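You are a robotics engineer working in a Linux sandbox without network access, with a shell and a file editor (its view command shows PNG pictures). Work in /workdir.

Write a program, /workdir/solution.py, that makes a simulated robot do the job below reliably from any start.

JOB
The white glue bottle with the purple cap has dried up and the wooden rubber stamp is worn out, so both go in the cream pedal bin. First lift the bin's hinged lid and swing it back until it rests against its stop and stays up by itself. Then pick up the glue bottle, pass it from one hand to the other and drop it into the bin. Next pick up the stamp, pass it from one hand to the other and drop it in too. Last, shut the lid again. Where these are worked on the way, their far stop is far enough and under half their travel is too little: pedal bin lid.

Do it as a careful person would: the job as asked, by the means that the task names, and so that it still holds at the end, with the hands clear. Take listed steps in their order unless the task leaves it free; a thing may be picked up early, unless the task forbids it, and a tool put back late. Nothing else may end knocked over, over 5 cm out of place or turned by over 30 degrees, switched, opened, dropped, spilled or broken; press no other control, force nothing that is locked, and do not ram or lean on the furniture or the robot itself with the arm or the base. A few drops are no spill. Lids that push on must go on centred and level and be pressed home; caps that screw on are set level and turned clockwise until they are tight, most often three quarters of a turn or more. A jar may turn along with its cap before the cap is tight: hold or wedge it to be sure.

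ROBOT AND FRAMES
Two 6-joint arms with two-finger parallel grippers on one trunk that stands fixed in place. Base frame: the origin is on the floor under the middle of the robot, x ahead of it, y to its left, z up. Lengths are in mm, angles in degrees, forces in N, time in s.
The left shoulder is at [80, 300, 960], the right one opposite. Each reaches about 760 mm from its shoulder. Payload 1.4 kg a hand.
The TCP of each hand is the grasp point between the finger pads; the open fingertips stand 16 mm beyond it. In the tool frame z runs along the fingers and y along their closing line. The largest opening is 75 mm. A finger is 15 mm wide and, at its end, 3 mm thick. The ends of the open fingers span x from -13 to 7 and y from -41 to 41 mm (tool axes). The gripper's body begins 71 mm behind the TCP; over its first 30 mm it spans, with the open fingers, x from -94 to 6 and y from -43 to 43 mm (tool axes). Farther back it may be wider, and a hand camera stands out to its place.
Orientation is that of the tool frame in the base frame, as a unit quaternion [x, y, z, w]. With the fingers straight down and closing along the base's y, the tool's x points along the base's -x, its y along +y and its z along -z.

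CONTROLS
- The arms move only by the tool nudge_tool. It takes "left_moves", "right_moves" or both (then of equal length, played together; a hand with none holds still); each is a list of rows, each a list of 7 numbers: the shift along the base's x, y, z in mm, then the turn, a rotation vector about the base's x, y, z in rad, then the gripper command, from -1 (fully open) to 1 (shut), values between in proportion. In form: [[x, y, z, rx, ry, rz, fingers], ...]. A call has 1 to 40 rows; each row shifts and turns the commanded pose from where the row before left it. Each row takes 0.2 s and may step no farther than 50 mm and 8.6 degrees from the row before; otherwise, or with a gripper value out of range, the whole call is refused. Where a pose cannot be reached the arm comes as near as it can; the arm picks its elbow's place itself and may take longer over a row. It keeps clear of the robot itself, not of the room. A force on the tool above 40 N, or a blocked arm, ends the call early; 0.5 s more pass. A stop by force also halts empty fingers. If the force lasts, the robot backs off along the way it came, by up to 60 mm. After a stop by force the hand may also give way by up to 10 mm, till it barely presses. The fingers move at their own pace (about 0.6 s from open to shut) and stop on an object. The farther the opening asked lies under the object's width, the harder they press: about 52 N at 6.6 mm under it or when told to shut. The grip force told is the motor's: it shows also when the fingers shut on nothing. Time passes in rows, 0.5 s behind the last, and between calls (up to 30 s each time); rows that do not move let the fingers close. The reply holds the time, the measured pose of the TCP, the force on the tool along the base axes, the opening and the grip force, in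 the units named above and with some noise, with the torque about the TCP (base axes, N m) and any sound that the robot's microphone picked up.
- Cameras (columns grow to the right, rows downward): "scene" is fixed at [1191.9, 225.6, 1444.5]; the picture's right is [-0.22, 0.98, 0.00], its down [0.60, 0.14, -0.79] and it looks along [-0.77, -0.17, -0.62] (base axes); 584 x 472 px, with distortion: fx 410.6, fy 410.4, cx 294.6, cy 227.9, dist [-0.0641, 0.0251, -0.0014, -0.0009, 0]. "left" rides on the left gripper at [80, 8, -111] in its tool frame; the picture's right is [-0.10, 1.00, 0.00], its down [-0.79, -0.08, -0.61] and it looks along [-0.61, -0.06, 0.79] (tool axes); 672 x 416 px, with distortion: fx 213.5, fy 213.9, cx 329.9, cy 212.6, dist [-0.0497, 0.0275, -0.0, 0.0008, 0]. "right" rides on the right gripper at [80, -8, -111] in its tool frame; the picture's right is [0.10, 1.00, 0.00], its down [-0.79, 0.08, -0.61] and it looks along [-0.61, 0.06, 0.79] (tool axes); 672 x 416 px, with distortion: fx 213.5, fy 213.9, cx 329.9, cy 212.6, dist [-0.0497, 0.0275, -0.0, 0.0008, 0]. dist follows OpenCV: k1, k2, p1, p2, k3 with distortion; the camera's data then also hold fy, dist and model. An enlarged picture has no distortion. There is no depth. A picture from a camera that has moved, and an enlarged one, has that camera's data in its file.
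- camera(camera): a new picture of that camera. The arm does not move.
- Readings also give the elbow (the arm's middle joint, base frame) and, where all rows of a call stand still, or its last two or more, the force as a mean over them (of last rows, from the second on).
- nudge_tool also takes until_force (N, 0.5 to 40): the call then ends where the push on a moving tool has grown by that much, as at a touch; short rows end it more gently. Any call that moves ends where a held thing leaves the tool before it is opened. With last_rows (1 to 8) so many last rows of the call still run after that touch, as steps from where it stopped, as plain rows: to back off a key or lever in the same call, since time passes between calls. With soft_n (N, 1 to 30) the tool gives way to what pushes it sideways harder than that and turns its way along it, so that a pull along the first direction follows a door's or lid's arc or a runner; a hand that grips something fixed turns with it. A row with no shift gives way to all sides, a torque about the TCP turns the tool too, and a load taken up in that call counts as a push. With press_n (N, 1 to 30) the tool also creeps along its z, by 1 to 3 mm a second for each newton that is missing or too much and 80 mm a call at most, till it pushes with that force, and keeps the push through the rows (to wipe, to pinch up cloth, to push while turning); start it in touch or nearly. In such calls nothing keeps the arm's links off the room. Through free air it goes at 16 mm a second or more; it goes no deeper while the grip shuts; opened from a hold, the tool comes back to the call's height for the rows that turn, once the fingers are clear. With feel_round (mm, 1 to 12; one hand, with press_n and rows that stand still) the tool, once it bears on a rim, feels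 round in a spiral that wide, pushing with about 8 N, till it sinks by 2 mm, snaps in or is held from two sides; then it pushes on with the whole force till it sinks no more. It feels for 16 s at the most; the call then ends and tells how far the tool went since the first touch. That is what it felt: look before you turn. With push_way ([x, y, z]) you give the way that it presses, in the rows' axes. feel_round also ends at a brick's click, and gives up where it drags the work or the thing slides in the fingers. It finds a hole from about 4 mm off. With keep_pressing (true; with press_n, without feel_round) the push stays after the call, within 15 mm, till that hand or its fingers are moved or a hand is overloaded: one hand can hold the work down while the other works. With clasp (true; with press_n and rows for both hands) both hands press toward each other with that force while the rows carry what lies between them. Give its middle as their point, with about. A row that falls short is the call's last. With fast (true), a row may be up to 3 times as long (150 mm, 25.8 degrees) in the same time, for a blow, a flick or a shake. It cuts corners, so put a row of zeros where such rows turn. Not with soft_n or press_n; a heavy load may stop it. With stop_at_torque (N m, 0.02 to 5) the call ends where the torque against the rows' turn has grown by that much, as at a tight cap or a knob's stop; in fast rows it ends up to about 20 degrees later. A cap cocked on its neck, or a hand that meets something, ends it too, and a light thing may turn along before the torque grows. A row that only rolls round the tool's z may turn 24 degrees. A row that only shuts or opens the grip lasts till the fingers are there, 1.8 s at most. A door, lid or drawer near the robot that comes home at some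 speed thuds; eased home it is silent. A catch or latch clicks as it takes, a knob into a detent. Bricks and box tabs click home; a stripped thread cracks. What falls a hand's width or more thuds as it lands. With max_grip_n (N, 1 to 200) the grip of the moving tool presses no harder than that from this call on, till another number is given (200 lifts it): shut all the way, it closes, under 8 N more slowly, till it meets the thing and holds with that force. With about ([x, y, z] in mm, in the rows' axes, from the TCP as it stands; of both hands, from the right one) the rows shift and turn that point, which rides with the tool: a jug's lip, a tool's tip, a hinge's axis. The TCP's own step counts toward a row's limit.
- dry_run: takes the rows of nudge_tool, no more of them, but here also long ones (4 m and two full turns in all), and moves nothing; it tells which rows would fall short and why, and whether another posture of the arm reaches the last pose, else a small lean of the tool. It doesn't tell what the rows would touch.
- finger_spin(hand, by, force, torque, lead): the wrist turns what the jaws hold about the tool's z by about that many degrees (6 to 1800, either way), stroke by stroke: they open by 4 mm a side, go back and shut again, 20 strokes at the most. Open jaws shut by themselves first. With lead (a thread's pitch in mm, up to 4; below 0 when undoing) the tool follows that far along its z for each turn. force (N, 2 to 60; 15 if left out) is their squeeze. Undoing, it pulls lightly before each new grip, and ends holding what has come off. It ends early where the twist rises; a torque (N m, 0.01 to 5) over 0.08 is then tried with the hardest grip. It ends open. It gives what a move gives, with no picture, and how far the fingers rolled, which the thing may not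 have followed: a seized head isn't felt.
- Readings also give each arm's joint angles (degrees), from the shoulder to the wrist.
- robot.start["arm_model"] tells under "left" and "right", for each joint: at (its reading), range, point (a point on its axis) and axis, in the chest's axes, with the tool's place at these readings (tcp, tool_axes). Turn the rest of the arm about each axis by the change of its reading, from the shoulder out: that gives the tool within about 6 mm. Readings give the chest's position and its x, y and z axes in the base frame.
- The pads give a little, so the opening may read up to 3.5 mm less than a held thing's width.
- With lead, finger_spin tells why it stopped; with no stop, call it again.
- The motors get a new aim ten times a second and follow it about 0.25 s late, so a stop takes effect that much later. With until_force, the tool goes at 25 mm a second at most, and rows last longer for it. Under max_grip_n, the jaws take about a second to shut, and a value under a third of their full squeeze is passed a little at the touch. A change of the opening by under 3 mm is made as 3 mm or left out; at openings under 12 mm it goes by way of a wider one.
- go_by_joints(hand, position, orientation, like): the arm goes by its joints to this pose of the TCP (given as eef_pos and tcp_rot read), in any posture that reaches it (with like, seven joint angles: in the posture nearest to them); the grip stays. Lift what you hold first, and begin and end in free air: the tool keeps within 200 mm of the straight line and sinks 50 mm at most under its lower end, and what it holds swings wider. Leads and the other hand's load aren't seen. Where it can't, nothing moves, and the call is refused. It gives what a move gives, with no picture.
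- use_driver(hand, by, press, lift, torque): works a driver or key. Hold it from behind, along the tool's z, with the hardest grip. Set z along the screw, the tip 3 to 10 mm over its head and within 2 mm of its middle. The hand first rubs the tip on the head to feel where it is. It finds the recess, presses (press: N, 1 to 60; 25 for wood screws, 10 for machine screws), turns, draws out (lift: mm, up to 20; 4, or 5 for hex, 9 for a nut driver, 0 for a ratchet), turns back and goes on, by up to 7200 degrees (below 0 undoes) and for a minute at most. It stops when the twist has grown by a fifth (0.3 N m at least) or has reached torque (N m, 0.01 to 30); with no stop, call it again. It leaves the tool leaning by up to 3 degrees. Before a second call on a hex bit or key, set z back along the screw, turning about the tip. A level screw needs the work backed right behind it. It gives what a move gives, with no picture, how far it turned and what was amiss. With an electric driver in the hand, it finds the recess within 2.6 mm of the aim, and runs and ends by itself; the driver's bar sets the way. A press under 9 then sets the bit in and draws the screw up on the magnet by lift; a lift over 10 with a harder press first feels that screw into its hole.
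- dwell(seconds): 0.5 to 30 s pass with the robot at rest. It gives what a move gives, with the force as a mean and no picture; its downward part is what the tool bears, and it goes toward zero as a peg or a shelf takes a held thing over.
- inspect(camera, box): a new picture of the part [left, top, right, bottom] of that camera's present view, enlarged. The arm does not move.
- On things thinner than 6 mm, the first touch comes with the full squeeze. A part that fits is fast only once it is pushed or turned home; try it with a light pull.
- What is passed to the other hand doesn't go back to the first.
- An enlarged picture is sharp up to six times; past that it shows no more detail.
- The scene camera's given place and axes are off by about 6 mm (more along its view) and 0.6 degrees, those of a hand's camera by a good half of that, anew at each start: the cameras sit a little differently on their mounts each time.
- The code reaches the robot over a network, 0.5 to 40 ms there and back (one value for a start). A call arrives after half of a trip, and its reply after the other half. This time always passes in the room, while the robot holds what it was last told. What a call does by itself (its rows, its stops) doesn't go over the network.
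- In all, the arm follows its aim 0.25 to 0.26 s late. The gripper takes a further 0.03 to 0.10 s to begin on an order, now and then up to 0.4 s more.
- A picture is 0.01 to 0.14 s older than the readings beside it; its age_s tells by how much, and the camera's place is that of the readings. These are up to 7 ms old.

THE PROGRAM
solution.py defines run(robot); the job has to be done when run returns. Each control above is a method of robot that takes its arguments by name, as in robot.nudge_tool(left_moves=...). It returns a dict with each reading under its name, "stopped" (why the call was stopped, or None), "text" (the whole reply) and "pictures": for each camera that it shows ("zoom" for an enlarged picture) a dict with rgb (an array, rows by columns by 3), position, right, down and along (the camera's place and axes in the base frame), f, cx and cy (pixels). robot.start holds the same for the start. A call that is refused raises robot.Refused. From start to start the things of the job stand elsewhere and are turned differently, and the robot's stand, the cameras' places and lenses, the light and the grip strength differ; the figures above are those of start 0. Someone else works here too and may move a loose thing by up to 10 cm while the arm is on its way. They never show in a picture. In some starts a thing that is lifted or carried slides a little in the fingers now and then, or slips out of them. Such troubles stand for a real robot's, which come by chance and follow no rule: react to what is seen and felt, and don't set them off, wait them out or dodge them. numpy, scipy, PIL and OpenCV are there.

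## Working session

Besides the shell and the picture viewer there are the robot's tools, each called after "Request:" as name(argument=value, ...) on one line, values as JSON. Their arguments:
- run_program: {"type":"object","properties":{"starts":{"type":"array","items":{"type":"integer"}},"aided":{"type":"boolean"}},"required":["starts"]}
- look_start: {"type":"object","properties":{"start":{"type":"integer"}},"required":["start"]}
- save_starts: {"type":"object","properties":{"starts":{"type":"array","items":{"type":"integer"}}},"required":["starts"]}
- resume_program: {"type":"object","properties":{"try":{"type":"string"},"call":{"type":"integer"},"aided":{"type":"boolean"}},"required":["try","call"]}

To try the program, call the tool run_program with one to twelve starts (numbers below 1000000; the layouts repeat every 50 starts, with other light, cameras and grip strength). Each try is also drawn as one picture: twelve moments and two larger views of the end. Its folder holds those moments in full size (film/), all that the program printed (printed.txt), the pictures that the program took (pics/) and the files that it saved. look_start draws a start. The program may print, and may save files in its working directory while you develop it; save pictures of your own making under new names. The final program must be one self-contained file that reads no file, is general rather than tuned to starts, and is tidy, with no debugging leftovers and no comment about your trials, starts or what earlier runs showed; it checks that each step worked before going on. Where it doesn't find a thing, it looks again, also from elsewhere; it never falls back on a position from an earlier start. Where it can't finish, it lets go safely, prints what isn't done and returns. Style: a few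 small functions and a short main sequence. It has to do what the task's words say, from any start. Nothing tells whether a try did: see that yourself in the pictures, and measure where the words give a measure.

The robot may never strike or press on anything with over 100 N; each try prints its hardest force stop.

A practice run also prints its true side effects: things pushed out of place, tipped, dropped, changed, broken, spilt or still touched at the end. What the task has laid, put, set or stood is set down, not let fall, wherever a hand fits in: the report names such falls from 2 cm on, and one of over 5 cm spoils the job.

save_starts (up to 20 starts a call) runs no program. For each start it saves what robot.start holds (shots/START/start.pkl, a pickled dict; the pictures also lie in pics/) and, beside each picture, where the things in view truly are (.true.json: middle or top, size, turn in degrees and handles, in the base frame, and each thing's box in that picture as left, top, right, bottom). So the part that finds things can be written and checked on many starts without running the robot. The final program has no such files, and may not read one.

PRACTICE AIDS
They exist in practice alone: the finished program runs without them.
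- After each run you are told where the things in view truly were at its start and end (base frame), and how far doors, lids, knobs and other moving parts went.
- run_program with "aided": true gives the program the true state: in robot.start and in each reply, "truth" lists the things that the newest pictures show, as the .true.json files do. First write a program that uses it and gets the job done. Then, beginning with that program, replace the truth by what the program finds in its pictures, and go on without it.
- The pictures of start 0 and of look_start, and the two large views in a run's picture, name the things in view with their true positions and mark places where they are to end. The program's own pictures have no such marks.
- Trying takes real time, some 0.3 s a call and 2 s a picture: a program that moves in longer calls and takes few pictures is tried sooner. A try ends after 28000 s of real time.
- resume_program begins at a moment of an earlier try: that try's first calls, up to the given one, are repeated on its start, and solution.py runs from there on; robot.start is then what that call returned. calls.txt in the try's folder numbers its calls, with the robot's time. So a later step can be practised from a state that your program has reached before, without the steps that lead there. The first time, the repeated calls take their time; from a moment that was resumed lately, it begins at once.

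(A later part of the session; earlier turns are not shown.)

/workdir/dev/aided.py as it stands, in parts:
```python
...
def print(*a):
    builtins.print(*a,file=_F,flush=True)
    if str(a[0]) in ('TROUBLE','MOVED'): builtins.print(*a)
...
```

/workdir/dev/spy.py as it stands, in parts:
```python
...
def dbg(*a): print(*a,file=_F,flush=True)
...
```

Request:
run_program(starts=[50,51,52,55,56,63], aided=true)

```text
start 50: the program ran to its end; ended at 301 s after 181 calls; force stops 0; side effects: none; picture: runs/009_start50/film.png
truly, at the start (base frame, mm): pedal bin lid middle [590.0, 221.0, 803.0], turned to -0.0 degrees (shut 0.0, open 94.0); glue bottle middle [514.0, -109.0, 802.0], turned -162.0 degrees; rubber stamp middle [617.0, -227.0, 754.0], turned -130.0 degrees; top chest drawer middle [581.0, -269.0, 608.0], slid to 0.0 (shut 0.0, open 290.0); glue jar lid middle [720.0, -210.0, 767.0], turned -90.0 degrees; glue jar middle [720.0, -210.0, 742.0], turned -90.0 degrees; pedal bin middle [590.0, 220.0, 612.0], turned 180.0 degrees
truly, at the end (base frame, mm): pedal bin lid middle [588.0, 220.0, 803.0], turned to -0.0 degrees (shut 0.0, open 94.0)
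truly, parts that move: pedal bin lid turns from 0 (shut) to 94 (open) degrees: -0 at the start, -0 to 94 on the way, -0 at the end; top chest drawer slides from 0 (shut) to 290 (open) mm: 0 at the start, 0 to 0 on the way, 0 at the end; pedal turns from 0 (shut) to 6 (open) degrees: -0 at the start, -0 to -0 on the way, -0 at the end; second chest drawer slides from 0 (shut) to 290 (open) mm: 0 at the start, 0 to 0 on the way, 0 at the end
Trouble: the left hand does not see the open bin where it should be.
Trouble: the left hand does not see the open bin where it should be.
The glue bottle and the stamp are in the bin and its lid is shut.

start 51: the program ran to its end; ended at 222 s after 131 calls; force stops 0; side effects: none; picture: runs/009_start51/film.png
truly, at the start (base frame, mm): pedal bin lid middle [540.0, 271.0, 803.0], turned to -0.0 degrees (shut 0.0, open 94.0); glue bottle middle [613.0, -53.0, 802.0], turned -135.0 degrees; rubber stamp middle [522.0, -205.0, 754.0], turned -45.0 degrees; top chest drawer middle [531.0, -219.0, 608.0], slid to 0.0 (shut 0.0, open 290.0); glue jar lid middle [670.0, -160.0, 767.0], turned -90.0 degrees; glue jar middle [670.0, -160.0, 742.0], turned -90.0 degrees; pedal bin middle [540.0, 270.0, 612.0], turned 180.0 degrees; second chest drawer middle [531.0, -219.0, 465.0], slid to 0.0 (shut 0.0, open 290.0); pedal middle [540.0, 420.0, 479.0], turned to -0.0 degrees (shut 0.0, open 6.0)
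truly, at the end (base frame, mm): pedal bin lid middle [541.0, 271.0, 803.0], turned to -0.0 degrees (shut 0.0, open 94.0); glue jar lid middle [670.0, -160.0, 767.0], turned -90.0 degrees
truly, parts that move: pedal bin lid turns from 0 (shut) to 94 (open) degrees: -0 at the start, -0 to 94 on the way, -0 at the end; top chest drawer slides from 0 (shut) to 290 (open) mm: 0 at the start, 0 to 0 on the way, 0 at the end; second chest drawer slides from 0 (shut) to 290 (open) mm: 0 at the start, 0 to 0 on the way, 0 at the end; pedal turns from 0 (shut) to 6 (open) degrees: -0 at the start, -0 to -0 on the way, -0 at the end
The glue bottle and the stamp are in the bin and its lid is shut.

start 52: the program ran to its end; ended at 225 s after 131 calls; force stops 0; side effects: none; picture: runs/009_start52/film.png
truly, at the start (base frame, mm): pedal bin lid middle [590.0, 171.0, 803.0], turned to -0.0 degrees (shut 0.0, open 94.0); glue bottle middle [657.0, -170.0, 802.0], turned -61.0 degrees; rubber stamp middle [533.0, -291.0, 754.0], turned -35.0 degrees; top chest drawer middle [581.0, -319.0, 608.0], slid to 0.0 (shut 0.0, open 290.0); glue jar lid middle [720.0, -260.0, 767.0], turned -90.0 degrees; glue jar middle [720.0, -260.0, 742.0], turned -90.0 degrees; pedal bin middle [590.0, 170.0, 612.0], turned 180.0 degrees
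truly, at the end (base frame, mm): pedal bin lid middle [589.0, 170.0, 803.0], turned to -0.0 degrees (shut 0.0, open 94.0); glue jar lid middle [720.0, -260.0, 767.0], turned -90.0 degrees
truly, parts that move: pedal bin lid turns from 0 (shut) to 94 (open) degrees: -0 at the start, -0 to 94 on the way, -0 at the end; top chest drawer slides from 0 (shut) to 290 (open) mm: 0 at the start, 0 to 0 on the way, 0 at the end; pedal turns from 0 (shut) to 6 (open) degrees: -0 at the start, -0 to -0 on the way, -0 at the end; second chest drawer slides from 0 (shut) to 290 (open) mm: 0 at the start, 0 to 0 on the way, 0 at the end
The glue bottle and the stamp are in the bin and its lid is shut.

start 55: the program ran to its end; ended at 232 s after 129 calls; force stops 0; side effects: none; picture: runs/009_start55/film.png
truly, at the start (base frame, mm): pedal bin lid middle [490.0, 171.0, 803.0], turned to -0.0 degrees (shut 0.0, open 94.0); glue bottle middle [377.0, -280.0, 802.0], turned -85.0 degrees; rubber stamp middle [464.0, -448.0, 754.0], turned -163.0 degrees; glue jar lid middle [620.0, -260.0, 767.0], turned -90.0 degrees; glue jar middle [620.0, -260.0, 742.0], turned -90.0 degrees; top chest drawer middle [481.0, -319.0, 608.0], slid to 0.0 (shut 0.0, open 290.0); pedal bin middle [490.0, 170.0, 612.0], turned 180.0 degrees; pedal middle [490.0, 320.0, 479.0], turned to -0.0 degrees (shut 0.0, open 6.0); second chest drawer middle [481.0, -319.0, 465.0], slid to 0.0 (shut 0.0, open 290.0)
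truly, at the end (base frame, mm): pedal bin lid middle [494.0, 173.0, 803.0], turned to -0.0 degrees (shut 0.0, open 94.0); glue jar lid middle [620.0, -260.0, 767.0], turned -90.0 degrees; glue jar middle [620.0, -260.0, 742.0], turned -90.0 degrees
truly, parts that move: pedal bin lid turns from 0 (shut) to 94 (open) degrees: -0 at the start, -0 to 94 on the way, -0 at the end; top chest drawer slides from 0 (shut) to 290 (open) mm: 0 at the start, 0 to 0 on the way, 0 at the end; pedal turns from 0 (shut) to 6 (open) degrees: -0 at the start, -0 to -0 on the way, -0 at the end; second chest drawer slides from 0 (shut) to 290 (open) mm: 0 at the start, 0 to 0 on the way, 0 at the end
The glue bottle and the stamp are in the bin and its lid is shut.

start 56: the program ran to its end; ended at 226 s after 128 calls; force stops 0; side effects: none; picture: runs/009_start56/film.png
truly, at the start (base frame, mm): pedal bin lid middle [590.0, 171.0, 803.0], turned to -0.0 degrees (shut 0.0, open 94.0); glue bottle middle [593.0, -199.0, 802.0], turned 102.0 degrees; rubber stamp middle [505.0, -371.0, 754.0], turned 68.0 degrees; top chest drawer middle [581.0, -319.0, 608.0], slid to 0.0 (shut 0.0, open 290.0); glue jar lid middle [720.0, -260.0, 767.0], turned -90.0 degrees; glue jar middle [720.0, -260.0, 742.0], turned -90.0 degrees; pedal bin middle [590.0, 170.0, 612.0], turned 180.0 degrees
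truly, at the end (base frame, mm): pedal bin lid middle [590.0, 171.0, 803.0], turned to -0.0 degrees (shut 0.0, open 94.0)
truly, parts that move: pedal bin lid turns from 0 (shut) to 94 (open) degrees: -0 at the start, -0 to 94 on the way, -0 at the end; top chest drawer slides from 0 (shut) to 290 (open) mm: 0 at the start, 0 to 0 on the way, 0 at the end; pedal turns from 0 (shut) to 6 (open) degrees: -0 at the start, -0 to -0 on the way, -0 at the end; second chest drawer slides from 0 (shut) to 290 (open) mm: 0 at the start, 0 to 0 on the way, 0 at the end
The glue bottle and the stamp are in the bin and its lid is shut.

start 63: the program ran to its end; ended at 264 s after 150 calls; force stops 0; side effects: none; picture: runs/009_start63/film.png
truly, at the start (base frame, mm): pedal bin lid middle [540.0, 171.0, 803.0], turned to -0.0 degrees (shut 0.0, open 94.0); glue bottle middle [415.0, -150.0, 802.0], turned -88.0 degrees; rubber stamp middle [524.0, -343.0, 754.0], turned 145.0 degrees; glue jar lid middle [670.0, -260.0, 767.0], turned -90.0 degrees; top chest drawer middle [531.0, -319.0, 608.0], slid to 0.0 (shut 0.0, open 290.0); glue jar middle [670.0, -260.0, 742.0], turned -90.0 degrees; pedal bin middle [540.0, 170.0, 612.0], turned 180.0 degrees; pedal middle [540.0, 320.0, 479.0], turned to -0.0 degrees (shut 0.0, open 6.0); second chest drawer middle [531.0, -319.0, 465.0], slid to 0.0 (shut 0.0, open 290.0)
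truly, at the end (base frame, mm): pedal bin lid middle [540.0, 170.0, 803.0], turned to -0.0 degrees (shut 0.0, open 94.0); glue jar lid middle [670.0, -260.0, 767.0], turned -90.0 degrees; glue jar middle [670.0, -260.0, 742.0], turned -90.0 degrees
truly, parts that move: pedal bin lid turns from 0 (shut) to 94 (open) degrees: -0 at the start, -0 to 94 on the way, -0 at the end; top chest drawer slides from 0 (shut) to 290 (open) mm: 0 at the start, 0 to 0 on the way, 0 at the end; pedal turns from 0 (shut) to 6 (open) degrees: -0 at the start, -0 to -0 on the way, -0 at the end; second chest drawer slides from 0 (shut) to 290 (open) mm: 0 at the start, 0 to 0 on the way, 0 at the end
The glue bottle and the stamp are in the bin and its lid is shut.
```

```bash
cd /workdir/dev; cat > st.py <<'E'
import sys,glob,re,numpy as np
np.set_printoptions(precision=1,suppress=True,linewidth=200)
S={};E={}
num=lambda s:np.array([float(x) for x in re.findall(r'-?\d+\.?\d*',s)])
for f in sorted(sum([glob.glob(f'/workdir/runs/{g}/dbg.txt') for g in sys.argv[1:]],[])):
    r=f.split('/')[3].replace('_start','/'); pend=[]; ctx=''
    for l in open(f):
        w=l.split()
        if w[0]=='FIT':
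            m=re.match(r'FIT (\d+) (.*?) (\d\.\d+) (\d+)/(\d+) (\[.*\])',l); k,t,s=m[1],m[2],float(m[3])
            if t.startswith('find '): pend.append((s,f'{r}:{k}'))
            else:
                if t.startswith('find_bin') and m[5]!='1': t+=' lid'
                S.setdefault(t,[]).append((s,f'{r}:{k}'))
                if not t.startswith('find'): n=len(S[t])%2 if t.startswith('close') else ''; E.setdefault(f'{t} {n}',[]).append(num(m[6]))
        elif w[0] in('FOUND','MISSED'):
            t=re.match(r'\w+ ([a-z ]+)',l)[1].strip(); pend.sort()
            if w[0]=='FOUND':
                b=pend.pop(); e=num(l.split('err')[1]) if 'err' in l else np.zeros(5)
                if np.hypot(*e[:2])>35 or ('jar' not in t and abs(e[3])>15 and e[4]<10): print('WRONG',b,l.strip())
                S.setdefault('find '+t,[]).append(b)
                if 'jar' not in t: E.setdefault('find '+t,[]).append(e[:4])
            for s,k in pend: S.setdefault('neg '+t,[]).append((-s,k))
            pend=[]
        elif w[0]=='BIN' and w[1]=='True' and 'true' in l: v=num(l); E.setdefault('bin %d'%(v[9]>45),[]).append(np.r_[v[:2]-v[5:7],v[3],v[4]-v[9]])
        elif w[0]=='TROUBLE' or 'stopped' in l or 'reach' in l or ('thud' in l and not ctx.startswith('drop')): print(r,ctx,'|',' '.join(w)[:190])
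        elif w[0] in('turn_lid','drop_in_bin','pick_up','pass_over','take_tab'): ctx=' '.join(w)
        elif w[0]=='TRUEINTOOL' and w[1]=='lid': E.setdefault('tab in tool',[]).append(num(l))
for t,x in sorted(S.items()): x.sort(); print(t,len(x),'med',x[len(x)//2][0],' '.join(f'{s}@{k}' for s,k in x[:3]))
for t,x in sorted(E.items()): x=np.array(x); print(t,len(x),'mean',x.mean(0).round().astype(int),'sd',x.std(0).round().astype(int),'max',abs(x).max(0).round().astype(int))
E
python3 st.py '009*' | tr -s ' '
```

```text
009/50 drop_in_bin glue bottle | TROUBLE the left hand does not see the open bin where it should be
009/50 drop_in_bin glue bottle | TROUBLE the left hand does not see the open bin where it should be
009/51 turn_lid 97 | 26 left 9 t 39.5 [508.4, 115.3, 1070.0] F [1.2, -0.6, 0.9] gap 12.0 75.0 0.1 ["left hand out of reach, approached as far as the arm can: row 1 (row 1: the arm can't take"]
009/51 pick_up right glue bottle | 49 right 6 t 73.8 [609.9, -53.2, 859.8] F [-2.3, 0.5, -1.0] gap 55.2 28.2 57.2 ['right hand out of reach, approached as far as the arm can: row 4 (row 4: the arm is stretc']
009/56 pass_over glue bottle | 60 right 2 t 95.6 [563.7, -224.3, 918.6] F [0.8, 0.7, 0.4] gap 41.1 54.6 0.1 ["right hand out of reach, approached as far as the arm can: row 1 (row 1: the arm can't tak"]
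close_in left 20 lid 28 med 0.67 0.64@009/50:30 0.64@009/51:53 0.64@009/52:53
close_in left 55 glue bottle 12 med 0.49 0.43@009/55:28 0.45@009/55:30 0.45@009/63:39
close_in left 55 stamp 12 med 0.66 0.61@009/50:74 0.62@009/56:47 0.62@009/56:49
close_in right 10 glue bottle 12 med 0.75 0.71@009/63:35 0.72@009/50:46 0.72@009/55:24
close_in right 10 stamp 12 med 0.58 0.5@009/51:43 0.52@009/50:70 0.54@009/52:43
drop_in_bin glue bottle 8 med 0.35 0.32@009/50:54 0.32@009/50:58 0.34@009/52:35
drop_in_bin stamp 6 med 0.54 0.47@009/51:51 0.5@009/56:51 0.53@009/50:78
find right glue bottle 6 med 0.74 0.71@009/55:20 0.73@009/63:31 0.74@009/50:42
find right stamp 7 med 0.56 0.51@009/50:20 0.56@009/50:66 0.56@009/51:39
find scene glue bottle 6 med 0.74 0.7@009/51:7 0.73@009/50:7 0.73@009/63:7
find scene glue jar 18 med 0.72 0.54@009/63:28 0.54@009/63:47 0.65@009/50:40
find scene stamp 7 med 0.61 0.53@009/51:20 0.55@009/51:8 0.56@009/63:8
find_bin scene 22 med 0.69 0.43@009/63:21 0.44@009/50:28 0.44@009/50:34
find_bin scene lid 10 med 0.47 0.38@009/50:56 0.4@009/50:60 0.45@009/50:28
look_in_hand right 12 med 0.68 0.51@009/51:45 0.55@009/50:72 0.55@009/52:45
neg right stamp 8 med -0.23 -0.49@009/50:19 -0.31@009/55:36 -0.3@009/50:15
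neg scene glue jar 4 med -0.53 -0.54@009/63:45 -0.54@009/63:46 -0.53@009/63:27
neg scene stamp 23 med -0.19 -0.5@009/51:17 -0.39@009/56:18 -0.37@009/50:8
bin 0 12 mean [-5 0 0 0] sd [7 6 1 0] max [18 15 3 0]
bin 1 10 mean [-8 -6 2 -2] sd [7 5 2 1] max [21 15 4 3]
close_in left 20 lid 0 14 mean [-1 1 0 1 1 0] sd [3 2 1 1 1 1] max [6 6 3 3 3 2]
close_in left 20 lid 1 14 mean [ 0 -3 1 0 1 -1] sd [6 8 7 2 2 2] max [12 13 15 5 4 5]
close_in left 55 glue bottle 0 6 mean [ 2 0 0 0 -2 1] sd [3 2 1 1 2 2] max [5 3 2 2 6 4]
close_in left 55 glue bottle 1 6 mean [-3 -6 5 -1 0 0] sd [ 9 5 12 3 2 3] max [16 15 22 5 3 5]
close_in left 55 stamp 0 6 mean [ 0 -1 1 0 0 0] sd [2 2 1 1 0 0] max [4 6 3 2 1 1]
close_in left 55 stamp 1 6 mean [ 1 -3 3 -2 -1 -1] sd [ 8 6 10 3 4 3] max [14 11 21 8 7 6]
close_in right 10 glue bottle 0 6 mean [ 1 0 -2 0 0 -1] sd [3 1 1 0 1 3] max [4 2 4 1 2 6]
close_in right 10 glue bottle 1 6 mean [ 0 0 1 0 -1 2] sd [2 1 2 1 1 3] max [5 1 6 3 3 9]
close_in right 10 stamp 0 6 mean [-1 0 0 0 0 0] sd [2 2 1 1 0 3] max [4 4 2 1 1 5]
close_in right 10 stamp 1 6 mean [0 0 1 0 0 0] sd [2 0 2 2 2 2] max [2 1 5 3 2 3]
drop_in_bin glue bottle 8 mean [10 -3 -8 -1 1 -1] sd [16 5 8 2 2 4] max [44 11 16 6 4 8]
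drop_in_bin stamp 6 mean [ 11 -6 -12 -3 1 -2] sd [18 3 4 1 2 3] max [40 10 18 5 4 6]
find right glue bottle 6 mean [ 1 3 0 -2] sd [4 1 0 5] max [ 6 5 0 13]
find right stamp 7 mean [3 3 0 0] sd [3 9 0 2] max [ 6 24 0 3]
find scene glue bottle 6 mean [-2 -1 0 0] sd [ 9 11 0 2] max [14 16 0 3]
find scene stamp 7 mean [-2 4 0 0] sd [ 9 12 0 0] max [16 22 0 1]
look_in_hand right 12 mean [-1 0 1 0 0 0] sd [3 0 2 2 2 2] max [8 1 5 4 3 5]
tab in tool 14 mean [-5 -1 22] sd [ 4 5 10] max [11 10 38]
```

```bash
cd /workdir/dev && cat mk.sh && cat a_geom.py b_move.py
```

```text
#!/bin/bash
cd /workdir/dev
{ cat a_geom.py; cat b_move.py c_fit.py d_eyes.py e_job.py; } > final.py
cat final.py "$@" > ../solution.py
python3 -c "import ast;ast.parse(open('/workdir/solution.py').read())" && wc -l final.py
"""Open the pedal bin, pass the glue bottle and the stamp from hand to hand into it, shut it.

Lengths are in mm and angles in degrees. Poses are 4 x 4 matrices in the base frame; most
functions also take stacks of them.
"""
from contextlib import suppress
from dataclasses import dataclass
from functools import cache

import cv2
import numpy as np
from numpy.linalg import inv, norm
from scipy.spatial import cKDTree
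from scipy.spatial.transform import Rotation

X, Y, Z = np.eye(3)
OTHER = {"left": "right", "right": "left"}
WIDE = 75.0                         # the largest opening of a hand
rng = np.random.default_rng(0)


class Trouble(Exception):
    """A step did not work."""


# ---------------------------------------------------------------- poses

def unit(v):
    return v / np.maximum(norm(v, axis=-1, keepdims=True), 1e-9)


def dot(a, b):
    return (a * b).sum(-1)


def pose(position=(0, 0, 0), rotvec=(0, 0, 0)):
    position, rotvec = np.broadcast_arrays(position, np.radians(rotvec))
    out = np.zeros(position.shape[:-1] + (4, 4))
    turns = Rotation.from_rotvec(np.array(rotvec).reshape(-1, 3)).as_matrix()
    out[..., :3, :3] = turns.reshape(position.shape + (3,))
    out[..., :3, 3], out[..., 3, 3] = position, 1
    return out


def turn(axis, angle):
    return pose(rotvec=np.multiply.outer(angle, axis))


def origin(poses):
    return poses[..., :3, 3]


def spin(poses):
    """The rotation vector of each pose."""
    turns = Rotation.from_matrix(poses[..., :3, :3].reshape(-1, 3, 3))
    return turns.as_rotvec(degrees=True).reshape(poses.shape[:-2] + (3,))


def place(poses, points):
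    """Points given in a frame, for each pose of that frame."""
    return np.atleast_2d(points) @ np.swapaxes(poses[..., :3, :3], -1, -2) + poses[..., None, :3, 3]


def moved(poses, shift=(0, 0, 0), rotvec=(0, 0, 0)):
    """Poses shifted, and turned about their own origin, in the base axes."""
    return pose(origin(poses) + shift, rotvec) @ pose(-origin(poses)) @ poses


def change(a, b):
    """The shift and the turn that lead from pose a to pose b."""
    return origin(b) - origin(a), spin(b @ inv(a))


def span(a, b):
    """How far apart two poses are; a degree counts as 2 mm."""
    shift, rotvec = change(a, b)
    return norm(shift, axis=-1) + 2 * norm(rotvec, axis=-1)


def between(a, b, shares):
    """Poses at these shares of the straight way from a to b."""
    shift, rotvec = (v[..., None, :] * shares[:, None] for v in change(a, b))
    return moved(a[..., None, :, :], shift, rotvec)


def levelled(guess, seen):
    """The guess, slid and turned on its level toward the pose that was seen."""
    shift, rotvec = change(guess, seen)
    return moved(guess, shift * (1, 1, 0), rotvec * Z)


def aim(heading, dip, roll=0):
    """A tool pointing at this heading and so far below level; at roll 0 its camera is below."""
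    return turn(Z, heading) @ turn(Y, np.add(dip, 90)) @ turn(Z, roll)


def back(poses, length):
    """Tool poses drawn back along the fingers."""
    return poses @ pose(-length * Z)


# ---------------------------------------------------------------- shapes

CIRCLE = turn(Z, np.arange(0, 360, 9))[:, :2, 0]


def solid(*sections):
    """The faces of a surface through sections (height, half length, half width, squareness)."""
    rings = np.array([np.insert(CIRCLE / norm(CIRCLE, power, axis=1)[:, None] * (a, b), 2, z, 1)
                      for z, a, b, power in sections])
    ahead = np.roll(rings, -1, 1)
    return np.stack([rings[:-1], ahead[:-1], ahead[1:], rings[1:]], 2).reshape(-1, 4, 3)


def lathed(*sections):
    """A round solid from sections (height, radius)."""
    return solid(*[(z, r, r, 2) for z, r in sections])


def slab(bottom, top, *section):
    return solid((bottom, 0, 0, 2), (bottom, *section), (top, *section), (top, 0, 0, 2))


def placed(at, parts):
    """Parts (colour, solid) in the frame in which they have this pose."""
    return [(colour, place(at, faces)) for colour, faces in parts]


def corners(parts, poses):
    """The corners of the parts' faces at all of these poses."""
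    return place(np.array(poses), np.vstack([faces[:, 0] for _, faces in parts])).reshape(-1, 3)


@dataclass(eq=False)
class Thing:
    """A loose thing. Its frame has the origin under its foot, x along its long side and z up."""
    name: str
    parts: list                     # (colour, solid); the first colour is the one to search for
    balls: np.ndarray               # balls (x, y, z, radius) that cover it
    rests: np.ndarray               # the poses in which it rests on a level top at height 0
    head: float                     # height of its round head, which the first hand takes
    head_width: float
    foot: float = 0                 # height at which the second hand takes it by its flat sides
    foot_width: float = 0


BOTTLE = Thing(
    "glue bottle",
    [("purple", lathed((135, 10), (135, 14), (149, 14), (150.5, 7), (175, 3.1), (175, 0))),
     ("white", solid((0, 0, 0, 2), (0, 24, 16, 2.7), (6, 33, 21, 2.7), (50, 33, 21, 2.7),
                     (99, 33, 21, 2.7), (110, 27, 16.5, 2.7), (120, 19.5, 15, 2.5),
                     (128, 13.5, 13, 2), (135, 10, 10, 2)))],
    np.array([(x, 0, z, 23) for x in (-13, 13) for z in (20, 45, 70, 95)]
             + [(0, 0, 122, 20), (0, 0, 143, 17), (0, 0, 167, 9)]),
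    np.array([pose(), pose(21 * Z, 90 * X), pose(33 * Z, 90 * Y)]),
    head=142, head_width=29, foot=45, foot_width=42)
STAMP = Thing(
    "stamp",
    [("wood", slab(5, 16, 31, 14.5, 25)),
     ("wood", lathed((16, 7), (27, 7.7), (35, 7), (46, 11.5), (55, 15.3), (63, 15.7), (70, 13.4),
                     (75.5, 7), (78, 0))),
     ("dark", slab(0, 5, 28, 12.5, 30))],
    np.array([(-16, 0, 12, 20), (16, 0, 12, 20), (0, 0, 36, 10), (0, 0, 61, 17)]),
    np.array([pose(), pose(15 * Z, 90 * X), pose(35.5 * Z, 108 * Y)]),
    head=60, head_width=32, foot=10, foot_width=30)
JAR = Thing(
    "glue jar",
    [("green", lathed((46, 30), (57, 30), (57, 0))), ("white", lathed((0, 28), (46, 28)))],
    np.array([(x, y, z, 22) for x in (-11, 11) for y in (-11, 11) for z in (16, 41)]),
    np.array([pose()]), head=52, head_width=60)

# The bin's frame has its origin in the middle of the rim and y toward the lid's tab.
# The lid's frame has its origin on the hinge.
RIM, BIN_RADIUS, LID_STOP = 789, 125, 94
BIN_PARTS = [("cream", lathed((-320, 122), (-120, 122), (-12, 122))),
             ("dark", lathed((-12, 125), (-4, 125), (-4, 108), (-200, 0)))]
LID_PARTS = [("dark", slab(0, 4, 35.5, 15, 8) + 255.5 * Y),
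             ("cream", lathed((-2.5, 0), (-2.5, 108), (-2.5, 125), (7, 125), (13, 118), (19, 111),
                              (27, 85), (33, 45), (35, 0)) + 125 * Y)]
TOP = 715                                           # height of the chest's top
TOP_AREA = np.array([(-160, -785), (265, -165)])    # two of its corners, from the bin


def lid_pose(angle):
    """The lid's pose in the bin's frame."""
    return pose(-BIN_RADIUS * Y) @ turn(X, angle)


def bin_parts(angle):
    return BIN_PARTS + placed(lid_pose(angle), LID_PARTS)


def balls_at(poses, balls):
    centres = place(poses, balls[:, :3])
    return np.concatenate([centres, np.broadcast_to(balls[:, 3:], centres.shape[:-1] + (1,))], -1)


def ball_gap(balls, others):
    """The least free space between two sets of balls."""
    a, b = balls[..., :3], others[..., :3]
    square = dot(a, a)[..., None] + dot(b, b)[..., None, :] - 2 * a @ np.swapaxes(b, -1, -2)
    return (np.sqrt(np.abs(square)) - balls[..., 3:] - others[..., None, :, 3]).min((-1, -2))


def outside(*excess):
    """The distance from a solid, given how far a point lies beyond each of its bounds."""
    excess = np.array(excess)
    return norm(np.maximum(excess, 0), axis=0) + np.minimum(excess.max(0), 0)


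# ---------------------------------------------------------------- the arm's model

ARM_FOOT = {"left": np.array([60, 300, 960]), "right": np.array([60, -300, 960])}
UPPER_ARM, FOREARM, WRIST_LINK, WRIST = 264, 252.2, 74, (-44, 0, -166.3)


def hand_balls(gap):
    """Balls that cover a hand, in the tool frame; they grow with the doubt about its tilt."""
    finger = [(0, 2, 8, 8), (-5, 3, -8, 12), (-9, 7, -30, 16), (-10, 12, -57, 18),
              (-42, 12, -60, 18), (-76, 12, -66, 18)]
    balls = [(x, side * (gap / 2 + y), z, r) for x, y, z, r in finger for side in (-1, 1)]
    balls += [(x, y, -88, 25) for x in (-17, -71) for y in (-24, 24)]
    balls += [(-48, 0, -120, 36), (-44, 0, -165, 34)]
    balls += [(87, 0, -120, 21), (52, 0, -120, 10), (18, 0, -120, 10)]
    balls = np.array(balls, float)
    balls[:, 3] += 0.04 * norm(balls[:, :3], axis=1)
    return balls


def posture(side, tools, gap):
    """For tool poses: how far the joints stay from their ends, and balls that cover arm and hand."""
    wrist = place(tools, WRIST)[..., 0, :]
    out = unit((wrist - ARM_FOOT[side]) * (1, 1, 0))
    across = np.cross(Z, out)
    sideways = dot(tools[..., :3, 2], across)
    link = unit(tools[..., :3, 2] - sideways[..., None] * across)
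    wrist_axis = np.cross(link, across)
    shoulder, knuckle = ARM_FOOT[side] + 20 * out, wrist - WRIST_LINK * link
    reach = knuckle - shoulder
    cosine = (dot(reach, reach) - UPPER_ARM ** 2 - FOREARM ** 2) / (2 * UPPER_ARM * FOREARM)
    bend = np.arccos(np.clip(cosine, -1, 1))
    lean = (np.arctan2(dot(reach, out), reach[..., 2])
            - np.arctan2(FOREARM * np.sin(bend), UPPER_ARM + FOREARM * np.cos(bend)))
    nod = np.arctan2(-link[..., 2], dot(link, out)) + np.pi / 2 - lean - bend
    swing = np.arcsin(np.clip(sideways, -1, 1))
    roll = np.arccos(np.clip(-dot(tools[..., :3, 0], wrist_axis), -1, 1))
    joints = np.degrees(np.stack([lean, bend, nod, swing, roll], -1))
    slack = np.minimum(joints - (-88, 15, -74, -78, -118), (118, 161, 101, 78, 118) - joints).min(-1)
    elbow = shoulder + UPPER_ARM * (np.sin(lean)[..., None] * out + np.cos(lean)[..., None] * Z)
    centres = [wrist + 45 * wrist_axis, (shoulder + elbow) / 2]
    centres += [elbow + share * (knuckle - elbow) for share in np.linspace(0, 1, 5)]
    centres = np.stack(centres, -2)
    arm = np.concatenate([centres, np.full(centres.shape[:-1] + (1,), 48)], -1)
    return slack, np.concatenate([arm, balls_at(tools, hand_balls(gap))], -2)


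class Room:
    """What is known of the bin and of the things on the chest."""

    def __init__(self):
        self.bin, self.lid_angle, self.things = None, 0, {}

    def gap(self, balls, but=None):
        """The free space between balls and the furniture, the robot's beam and the things."""
        centres = balls[..., :3]
        x, y, z = np.moveaxis(centres - origin(self.bin), -1, 0)
        u, v, w = np.moveaxis(place(inv(self.bin @ lid_pose(self.lid_angle)), centres) - BIN_RADIUS * Y, -1, 0)
        distance = np.min([
            outside(-self.inside_top(centres) - 20, centres[..., 2] - TOP),
            outside(centres[..., 0] - 190, centres[..., 2] - 880),
            outside(np.abs(np.hypot(x, y) - BIN_RADIUS + 8) - 10, z),
            outside(np.hypot(u, v) - BIN_RADIUS, -w, w - 36 + np.minimum(u * u + v * v, 16000) / 1000),
            outside(np.abs(u) - 37, np.abs(v) - 150, np.abs(w) - 5)], 0)
        gaps = [ball_gap(balls, balls_at(at, thing.balls))
                for thing, at in self.things.items() if thing is not but]
        return np.min([(distance - balls[..., 3]).min(-1)] + gaps, 0)

    def inside_top(self, points):
        """How far points lie within the edges of the chest's top."""
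        flat = (points - origin(self.bin))[..., :2]
        return np.minimum(flat - TOP_AREA[0], TOP_AREA[1] - flat).min(-1)


# ---------------------------------------------------------------- moving

class Arms:
    """The two arms: their readings, what they hold, and motion that keeps clear of the room."""

    def __init__(self, robot, room):
        self.robot, self.room, self.reading = robot, room, robot.start
        self.asked = {side: self.opening(side) for side in OTHER}
        self.loads = {}             # side: (thing, its pose in the tool frame)

    def tool(self, side):
        rotation = Rotation.from_quat(self.reading[side + "_tcp_rot"])
        return pose(self.reading[side + "_eef_pos"], rotation.as_rotvec(degrees=True))

    def opening(self, side):
        return self.reading[side + "_finger_gap"]

    def body(self, side, tools, opening=None):
        """The joints' slack, and balls that cover the arm, the hand and its load."""
        slack, balls = posture(side, tools, opening or self.opening(side))
        if side in self.loads:
            thing, in_hand = self.loads[side]
            balls = np.concatenate([balls, balls_at(tools @ in_hand, thing.balls)], -2)
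        return slack, balls

    def margin(self, side, tools, opening=None, but=None):
        """The free space round the arm at each pose; below 0 where it collides or cannot reach."""
        slack, balls = self.body(side, tools, opening)
        other = self.body(OTHER[side], self.tool(OTHER[side]))[1]
        return np.min([3 * slack, self.room.gap(balls, but), ball_gap(balls, other)], 0)

    def route(self, side, goal):
        """A short, free way to the goal: straight, or through two of many poses drawn at random."""
        start = self.tool(side)
        ends = np.array([start, goal])
        at_ends = self.margin(side, ends)

        def free(a, b):
            tools = between(a, b, np.linspace(0, 1, 24))
            away = norm(origin(tools)[..., None, :] - origin(ends), axis=-1)
            return (self.margin(side, tools) > np.minimum(wanted, (at_ends - 3 + away / 8).min(-1))).all(-1)

        for wanted in (25, 22, 18, 14, 10):
            if free(start, goal):
                return [goal]
            noise = rng.normal(size=(2, 700, 3)) * rng.uniform(0.2, 1, (700, 1))
            vias = moved(between(start, goal, rng.uniform(size=700)), 170 * noise[0], 30 * noise[1])
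            vias = np.concatenate([ends, vias[self.margin(side, vias) > wanted]])
            firsts, lasts = vias[free(start, vias)], vias[free(vias, goal)]
            lengths = span(start, firsts)[:, None] + span(firsts[:, None], lasts) + span(lasts, goal)
            ranks = np.unique(np.geomspace(1, lengths.size, 500).astype(int)) - 1
            for first, last in zip(*np.divmod(np.argsort(lengths, axis=None)[ranks], len(lasts))):
                if free(firsts[first], lasts[last]):
                    return [firsts[first], lasts[last], goal]
        raise Trouble(f"no free way for the {side} arm")

    def send(self, side, steps, openings=None, **options):
        """Play steps (shift, turn), with these openings or else the one last asked for."""
        openings = np.full(len(steps), self.asked[side]) if openings is None else openings
        self.asked[side] = openings[-1]
        rows = np.c_[steps[:, :3], np.radians(steps[:, 3:]), np.clip(1 - 2 * openings / WIDE, -1, 1)].tolist()
        for first in range(0, len(rows), 40):
            self.reading = self.robot.nudge_tool(**{side + "_moves": rows[first:first + 40]}, **options)
            self.check_loads()
            if self.reading["stopped"]:
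                raise Trouble(f"the {side} arm was stopped: {self.reading['stopped']}")

    def check_loads(self):
        for side, (thing, _) in list(self.loads.items()):
            if self.opening(side) < 6:
                del self.loads[side]
                raise Trouble(f"the {thing.name} slipped out of the {side} hand")

    def follow(self, side, tools, speed=150):
        """Go through the poses in straight lines, easing in and out."""
        tools = np.array([self.tool(side), *tools])
        shift, rotvec = change(tools[:-1], tools[1:])
        rows = np.maximum(norm(shift, axis=1) / (0.2 * speed), norm(rotvec, axis=1) / 8) + 1e-6
        marks = np.r_[0, np.cumsum(rows)]
        pace = np.r_[0.3, 0.7, np.ones(int(marks[-1])), 0.7, 0.3] if marks[-1] > 1 else np.ones(1)
        stops = np.interp(np.r_[0, np.cumsum(pace)] / pace.sum() * marks[-1], marks, range(len(marks)))
        leg = np.minimum(stops.astype(int), len(rows) - 1)
        share = (stops - leg)[:, None]
        way = moved(tools[leg], share * shift[leg], share * rotvec[leg])
        self.send(side, np.hstack(change(way[:-1], way[1:])))

    def settle(self, side, goal, within):
        """Make up for the sag and friction of the joints."""
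        for _ in range(7):
            miss = norm(origin(goal) - origin(self.tool(side)))
            if miss < within:
                return
            self.follow(side, [goal], speed=50)
        if miss > 20:
            raise Trouble(f"the {side} hand stays {miss:.0f} mm from its goal")

    def go(self, side, goal):
        self.follow(side, self.route(side, goal))
        self.settle(side, goal, 12)

    def grip(self, side, opening, force=200):
        """Ask for an opening and tell the one that was reached."""
        self.loads.pop(side, None)
        self.send(side, np.zeros((2, 6)), np.full(2, opening), max_grip_n=force)
        return self.opening(side)

    def ease_open(self, side, opening):
        openings = np.arange(max(self.opening(side), 9) + 3.5, opening + 4, 3.5)
        self.send(side, np.zeros((len(openings), 6)), openings, max_grip_n=200)


# ---------------------------------------------------------------- choosing poses

REST = {"left": pose((330, 380, 1010)) @ aim(-10, 40), "right": pose((380, -330, 1050)) @ aim(0, 42)}
LOOKOUTS = [pose((380, -330, 1000)) @ aim(0, 85), pose((340, -130, 1000)) @ aim(-15, 85),
            pose((420, -480, 980)) @ aim(40, 80), pose((500, -250, 1000)) @ aim(0, 80)]


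def choose(rate, bounds, what):
    """Search within the bounds for the choice that has free space and costs least.

    rate takes arrays of the bounded numbers and returns margins, costs and the choices.
    """
    low, high = np.transpose(bounds)
    tries = rng.uniform(low, high, (1000 * len(low), len(low)))
    for spread in np.geomspace(0.12, 0.01, 10):
        margins, costs, choices = rate(*tries.T)
        order = np.argsort(costs - 3 * np.minimum(margins, 25) - 10 * np.minimum(margins, 3))
        noise = rng.normal(size=(16, 50, len(low))) * np.linspace(0, 1.5 * spread, 16)[:, None, None]
        tries = np.clip(tries[order[:50]] + noise * (high - low), low, high).reshape(-1, len(low))
    if margins[order[0]] < 0:
        raise Trouble(f"no room to {what}")
    return choices[order[0]]


def hover(grasps):
    """The pose from which a hand comes down to a grasp on the chest."""
    return moved(back(grasps, 45), 30 * Z)


def head_grasp(arms, side, thing):
    """A grasp across the thing's round head, in the thing's frame."""
    at = arms.room.things[thing]

    def rate(heading, dip, short):
        grasps = pose(thing.head * Z) @ aim(heading, dip) @ pose(np.outer(-short, Z))
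        tools = at @ grasps
        steep = np.degrees(np.arcsin(np.clip(-tools[:, 2, 2], -1, 1)))
        margins = [arms.margin(side, t, thing.head_width + 30, thing) for t in (tools, hover(tools))]
        costs = (0.6 * np.abs(steep - 70) + 60 * np.abs(tools[:, 2, 1]) + 3.5 * short
                 + 0.1 * span(arms.tool(side), hover(tools)))
        return np.min(margins + [3 * (steep - 35)], 0), costs, grasps
    return choose(rate, [(-200, 200), (0, 165), (0, 9)], f"grasp the {thing.name}")


def meeting(arms):
    """Where the right hand offers its load, and the left hand's grasp in the thing's frame.

    The thing is offered as upright as can be and low over the chest, where a fall does no harm.
    """
    room, (thing, in_hand) = arms.room, arms.loads["right"]

    def rate(x, y, height, lean_x, lean_y, yaw, end, dip):
        middle, lean = np.c_[x, y, TOP + height], np.outer(lean_x, X) + np.outer(lean_y, Y)
        held = pose(middle, lean) @ turn(Z, yaw) @ pose(-thing.head / 2 * Z)
        grasps = pose(thing.foot * Z) @ aim(180 * end.round(), dip)
        giver, taker = held @ inv(in_hand), held @ grasps
        stages = [("right", giver), ("right", back(giver, 70)), ("left", taker), ("left", back(taker, 80))]
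        slacks, bodies = zip(*[posture(side, tools, WIDE) for side, tools in stages])
        right, right_away, left, left_away = bodies
        margins = [room.gap(balls) - 12 for balls in (*bodies, balls_at(held, thing.balls))]
        margins += [2 * np.min(slacks, 0) - 12, 1.5 * ball_gap(right, left),
                    ball_gap(right, left_away), ball_gap(right_away, left)]
        costs = 0.25 * norm(lean, axis=1) + 0.25 * height - 0.4 * np.minimum(room.inside_top(middle), 130)
        return np.min(margins, 0), costs, np.stack([giver, grasps], 1)
    bounds = [(330, 650), (-250, 100), (70, 260), (-110, 110), (-110, 110), (-200, 200), (0, 1), (-200, 20)]
    return choose(rate, bounds, f"pass the {thing.name}")


def over_bin(arms):
    """A pose of the left hand that holds its load inside the bin's mouth."""
    thing, in_hand = arms.loads["left"]

    def rate(x, y, z, heading, dip, roll):
        turns = aim(heading, dip, roll)
        middle = place(turns @ in_hand, thing.head / 2 * Z)[:, 0]
        tools = moved(turns, origin(arms.room.bin) + np.c_[x, y, z] - middle)
        margins = np.min([arms.margin("left", moved(tools, up * Z), WIDE) for up in (0, 45, 90, 135)], 0)
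        return margins - 5, 0.3 * z + 0.1 * span(arms.tool("left"), tools), tools
    bounds = [(-20, 20), (-10, 30), (-60, 40), (-70, 40), (20, 90), (-90, 90)]
    return choose(rate, bounds, f"hold the {thing.name} in the bin")


def on_chest(arms, side):
    """A pose of the hand in which its load rests on a free spot of the chest."""
    room, (thing, in_hand) = arms.room, arms.loads[side]

    def rate(x, y, yaw, rest):
        at = pose(np.c_[x, y, np.full(len(x), TOP + 2)]) @ turn(Z, yaw) @ thing.rests[rest.astype(int)]
        tools = at @ inv(in_hand)
        slack, balls = posture(side, tools, WIDE)
        margins = [3 * slack, room.gap(balls) + 5, room.inside_top(origin(at)) - 60,
                   arms.margin(side, moved(tools, 40 * Z))]
        return np.min(margins, 0), 0.1 * span(arms.tool(side), tools), tools
    return choose(rate, [(330, 700), (-500, 100), (-200, 200), (0, 2.99)], f"set the {thing.name} down")


def at_tab(angle):
    """The left hand's pose, in the bin's frame, with the lid's tab between its fingers."""
    return lid_pose(angle) @ pose((-18, 269, 2)) @ aim(-31, np.interp(angle, (0, 25), (17, 0)), -90)
```

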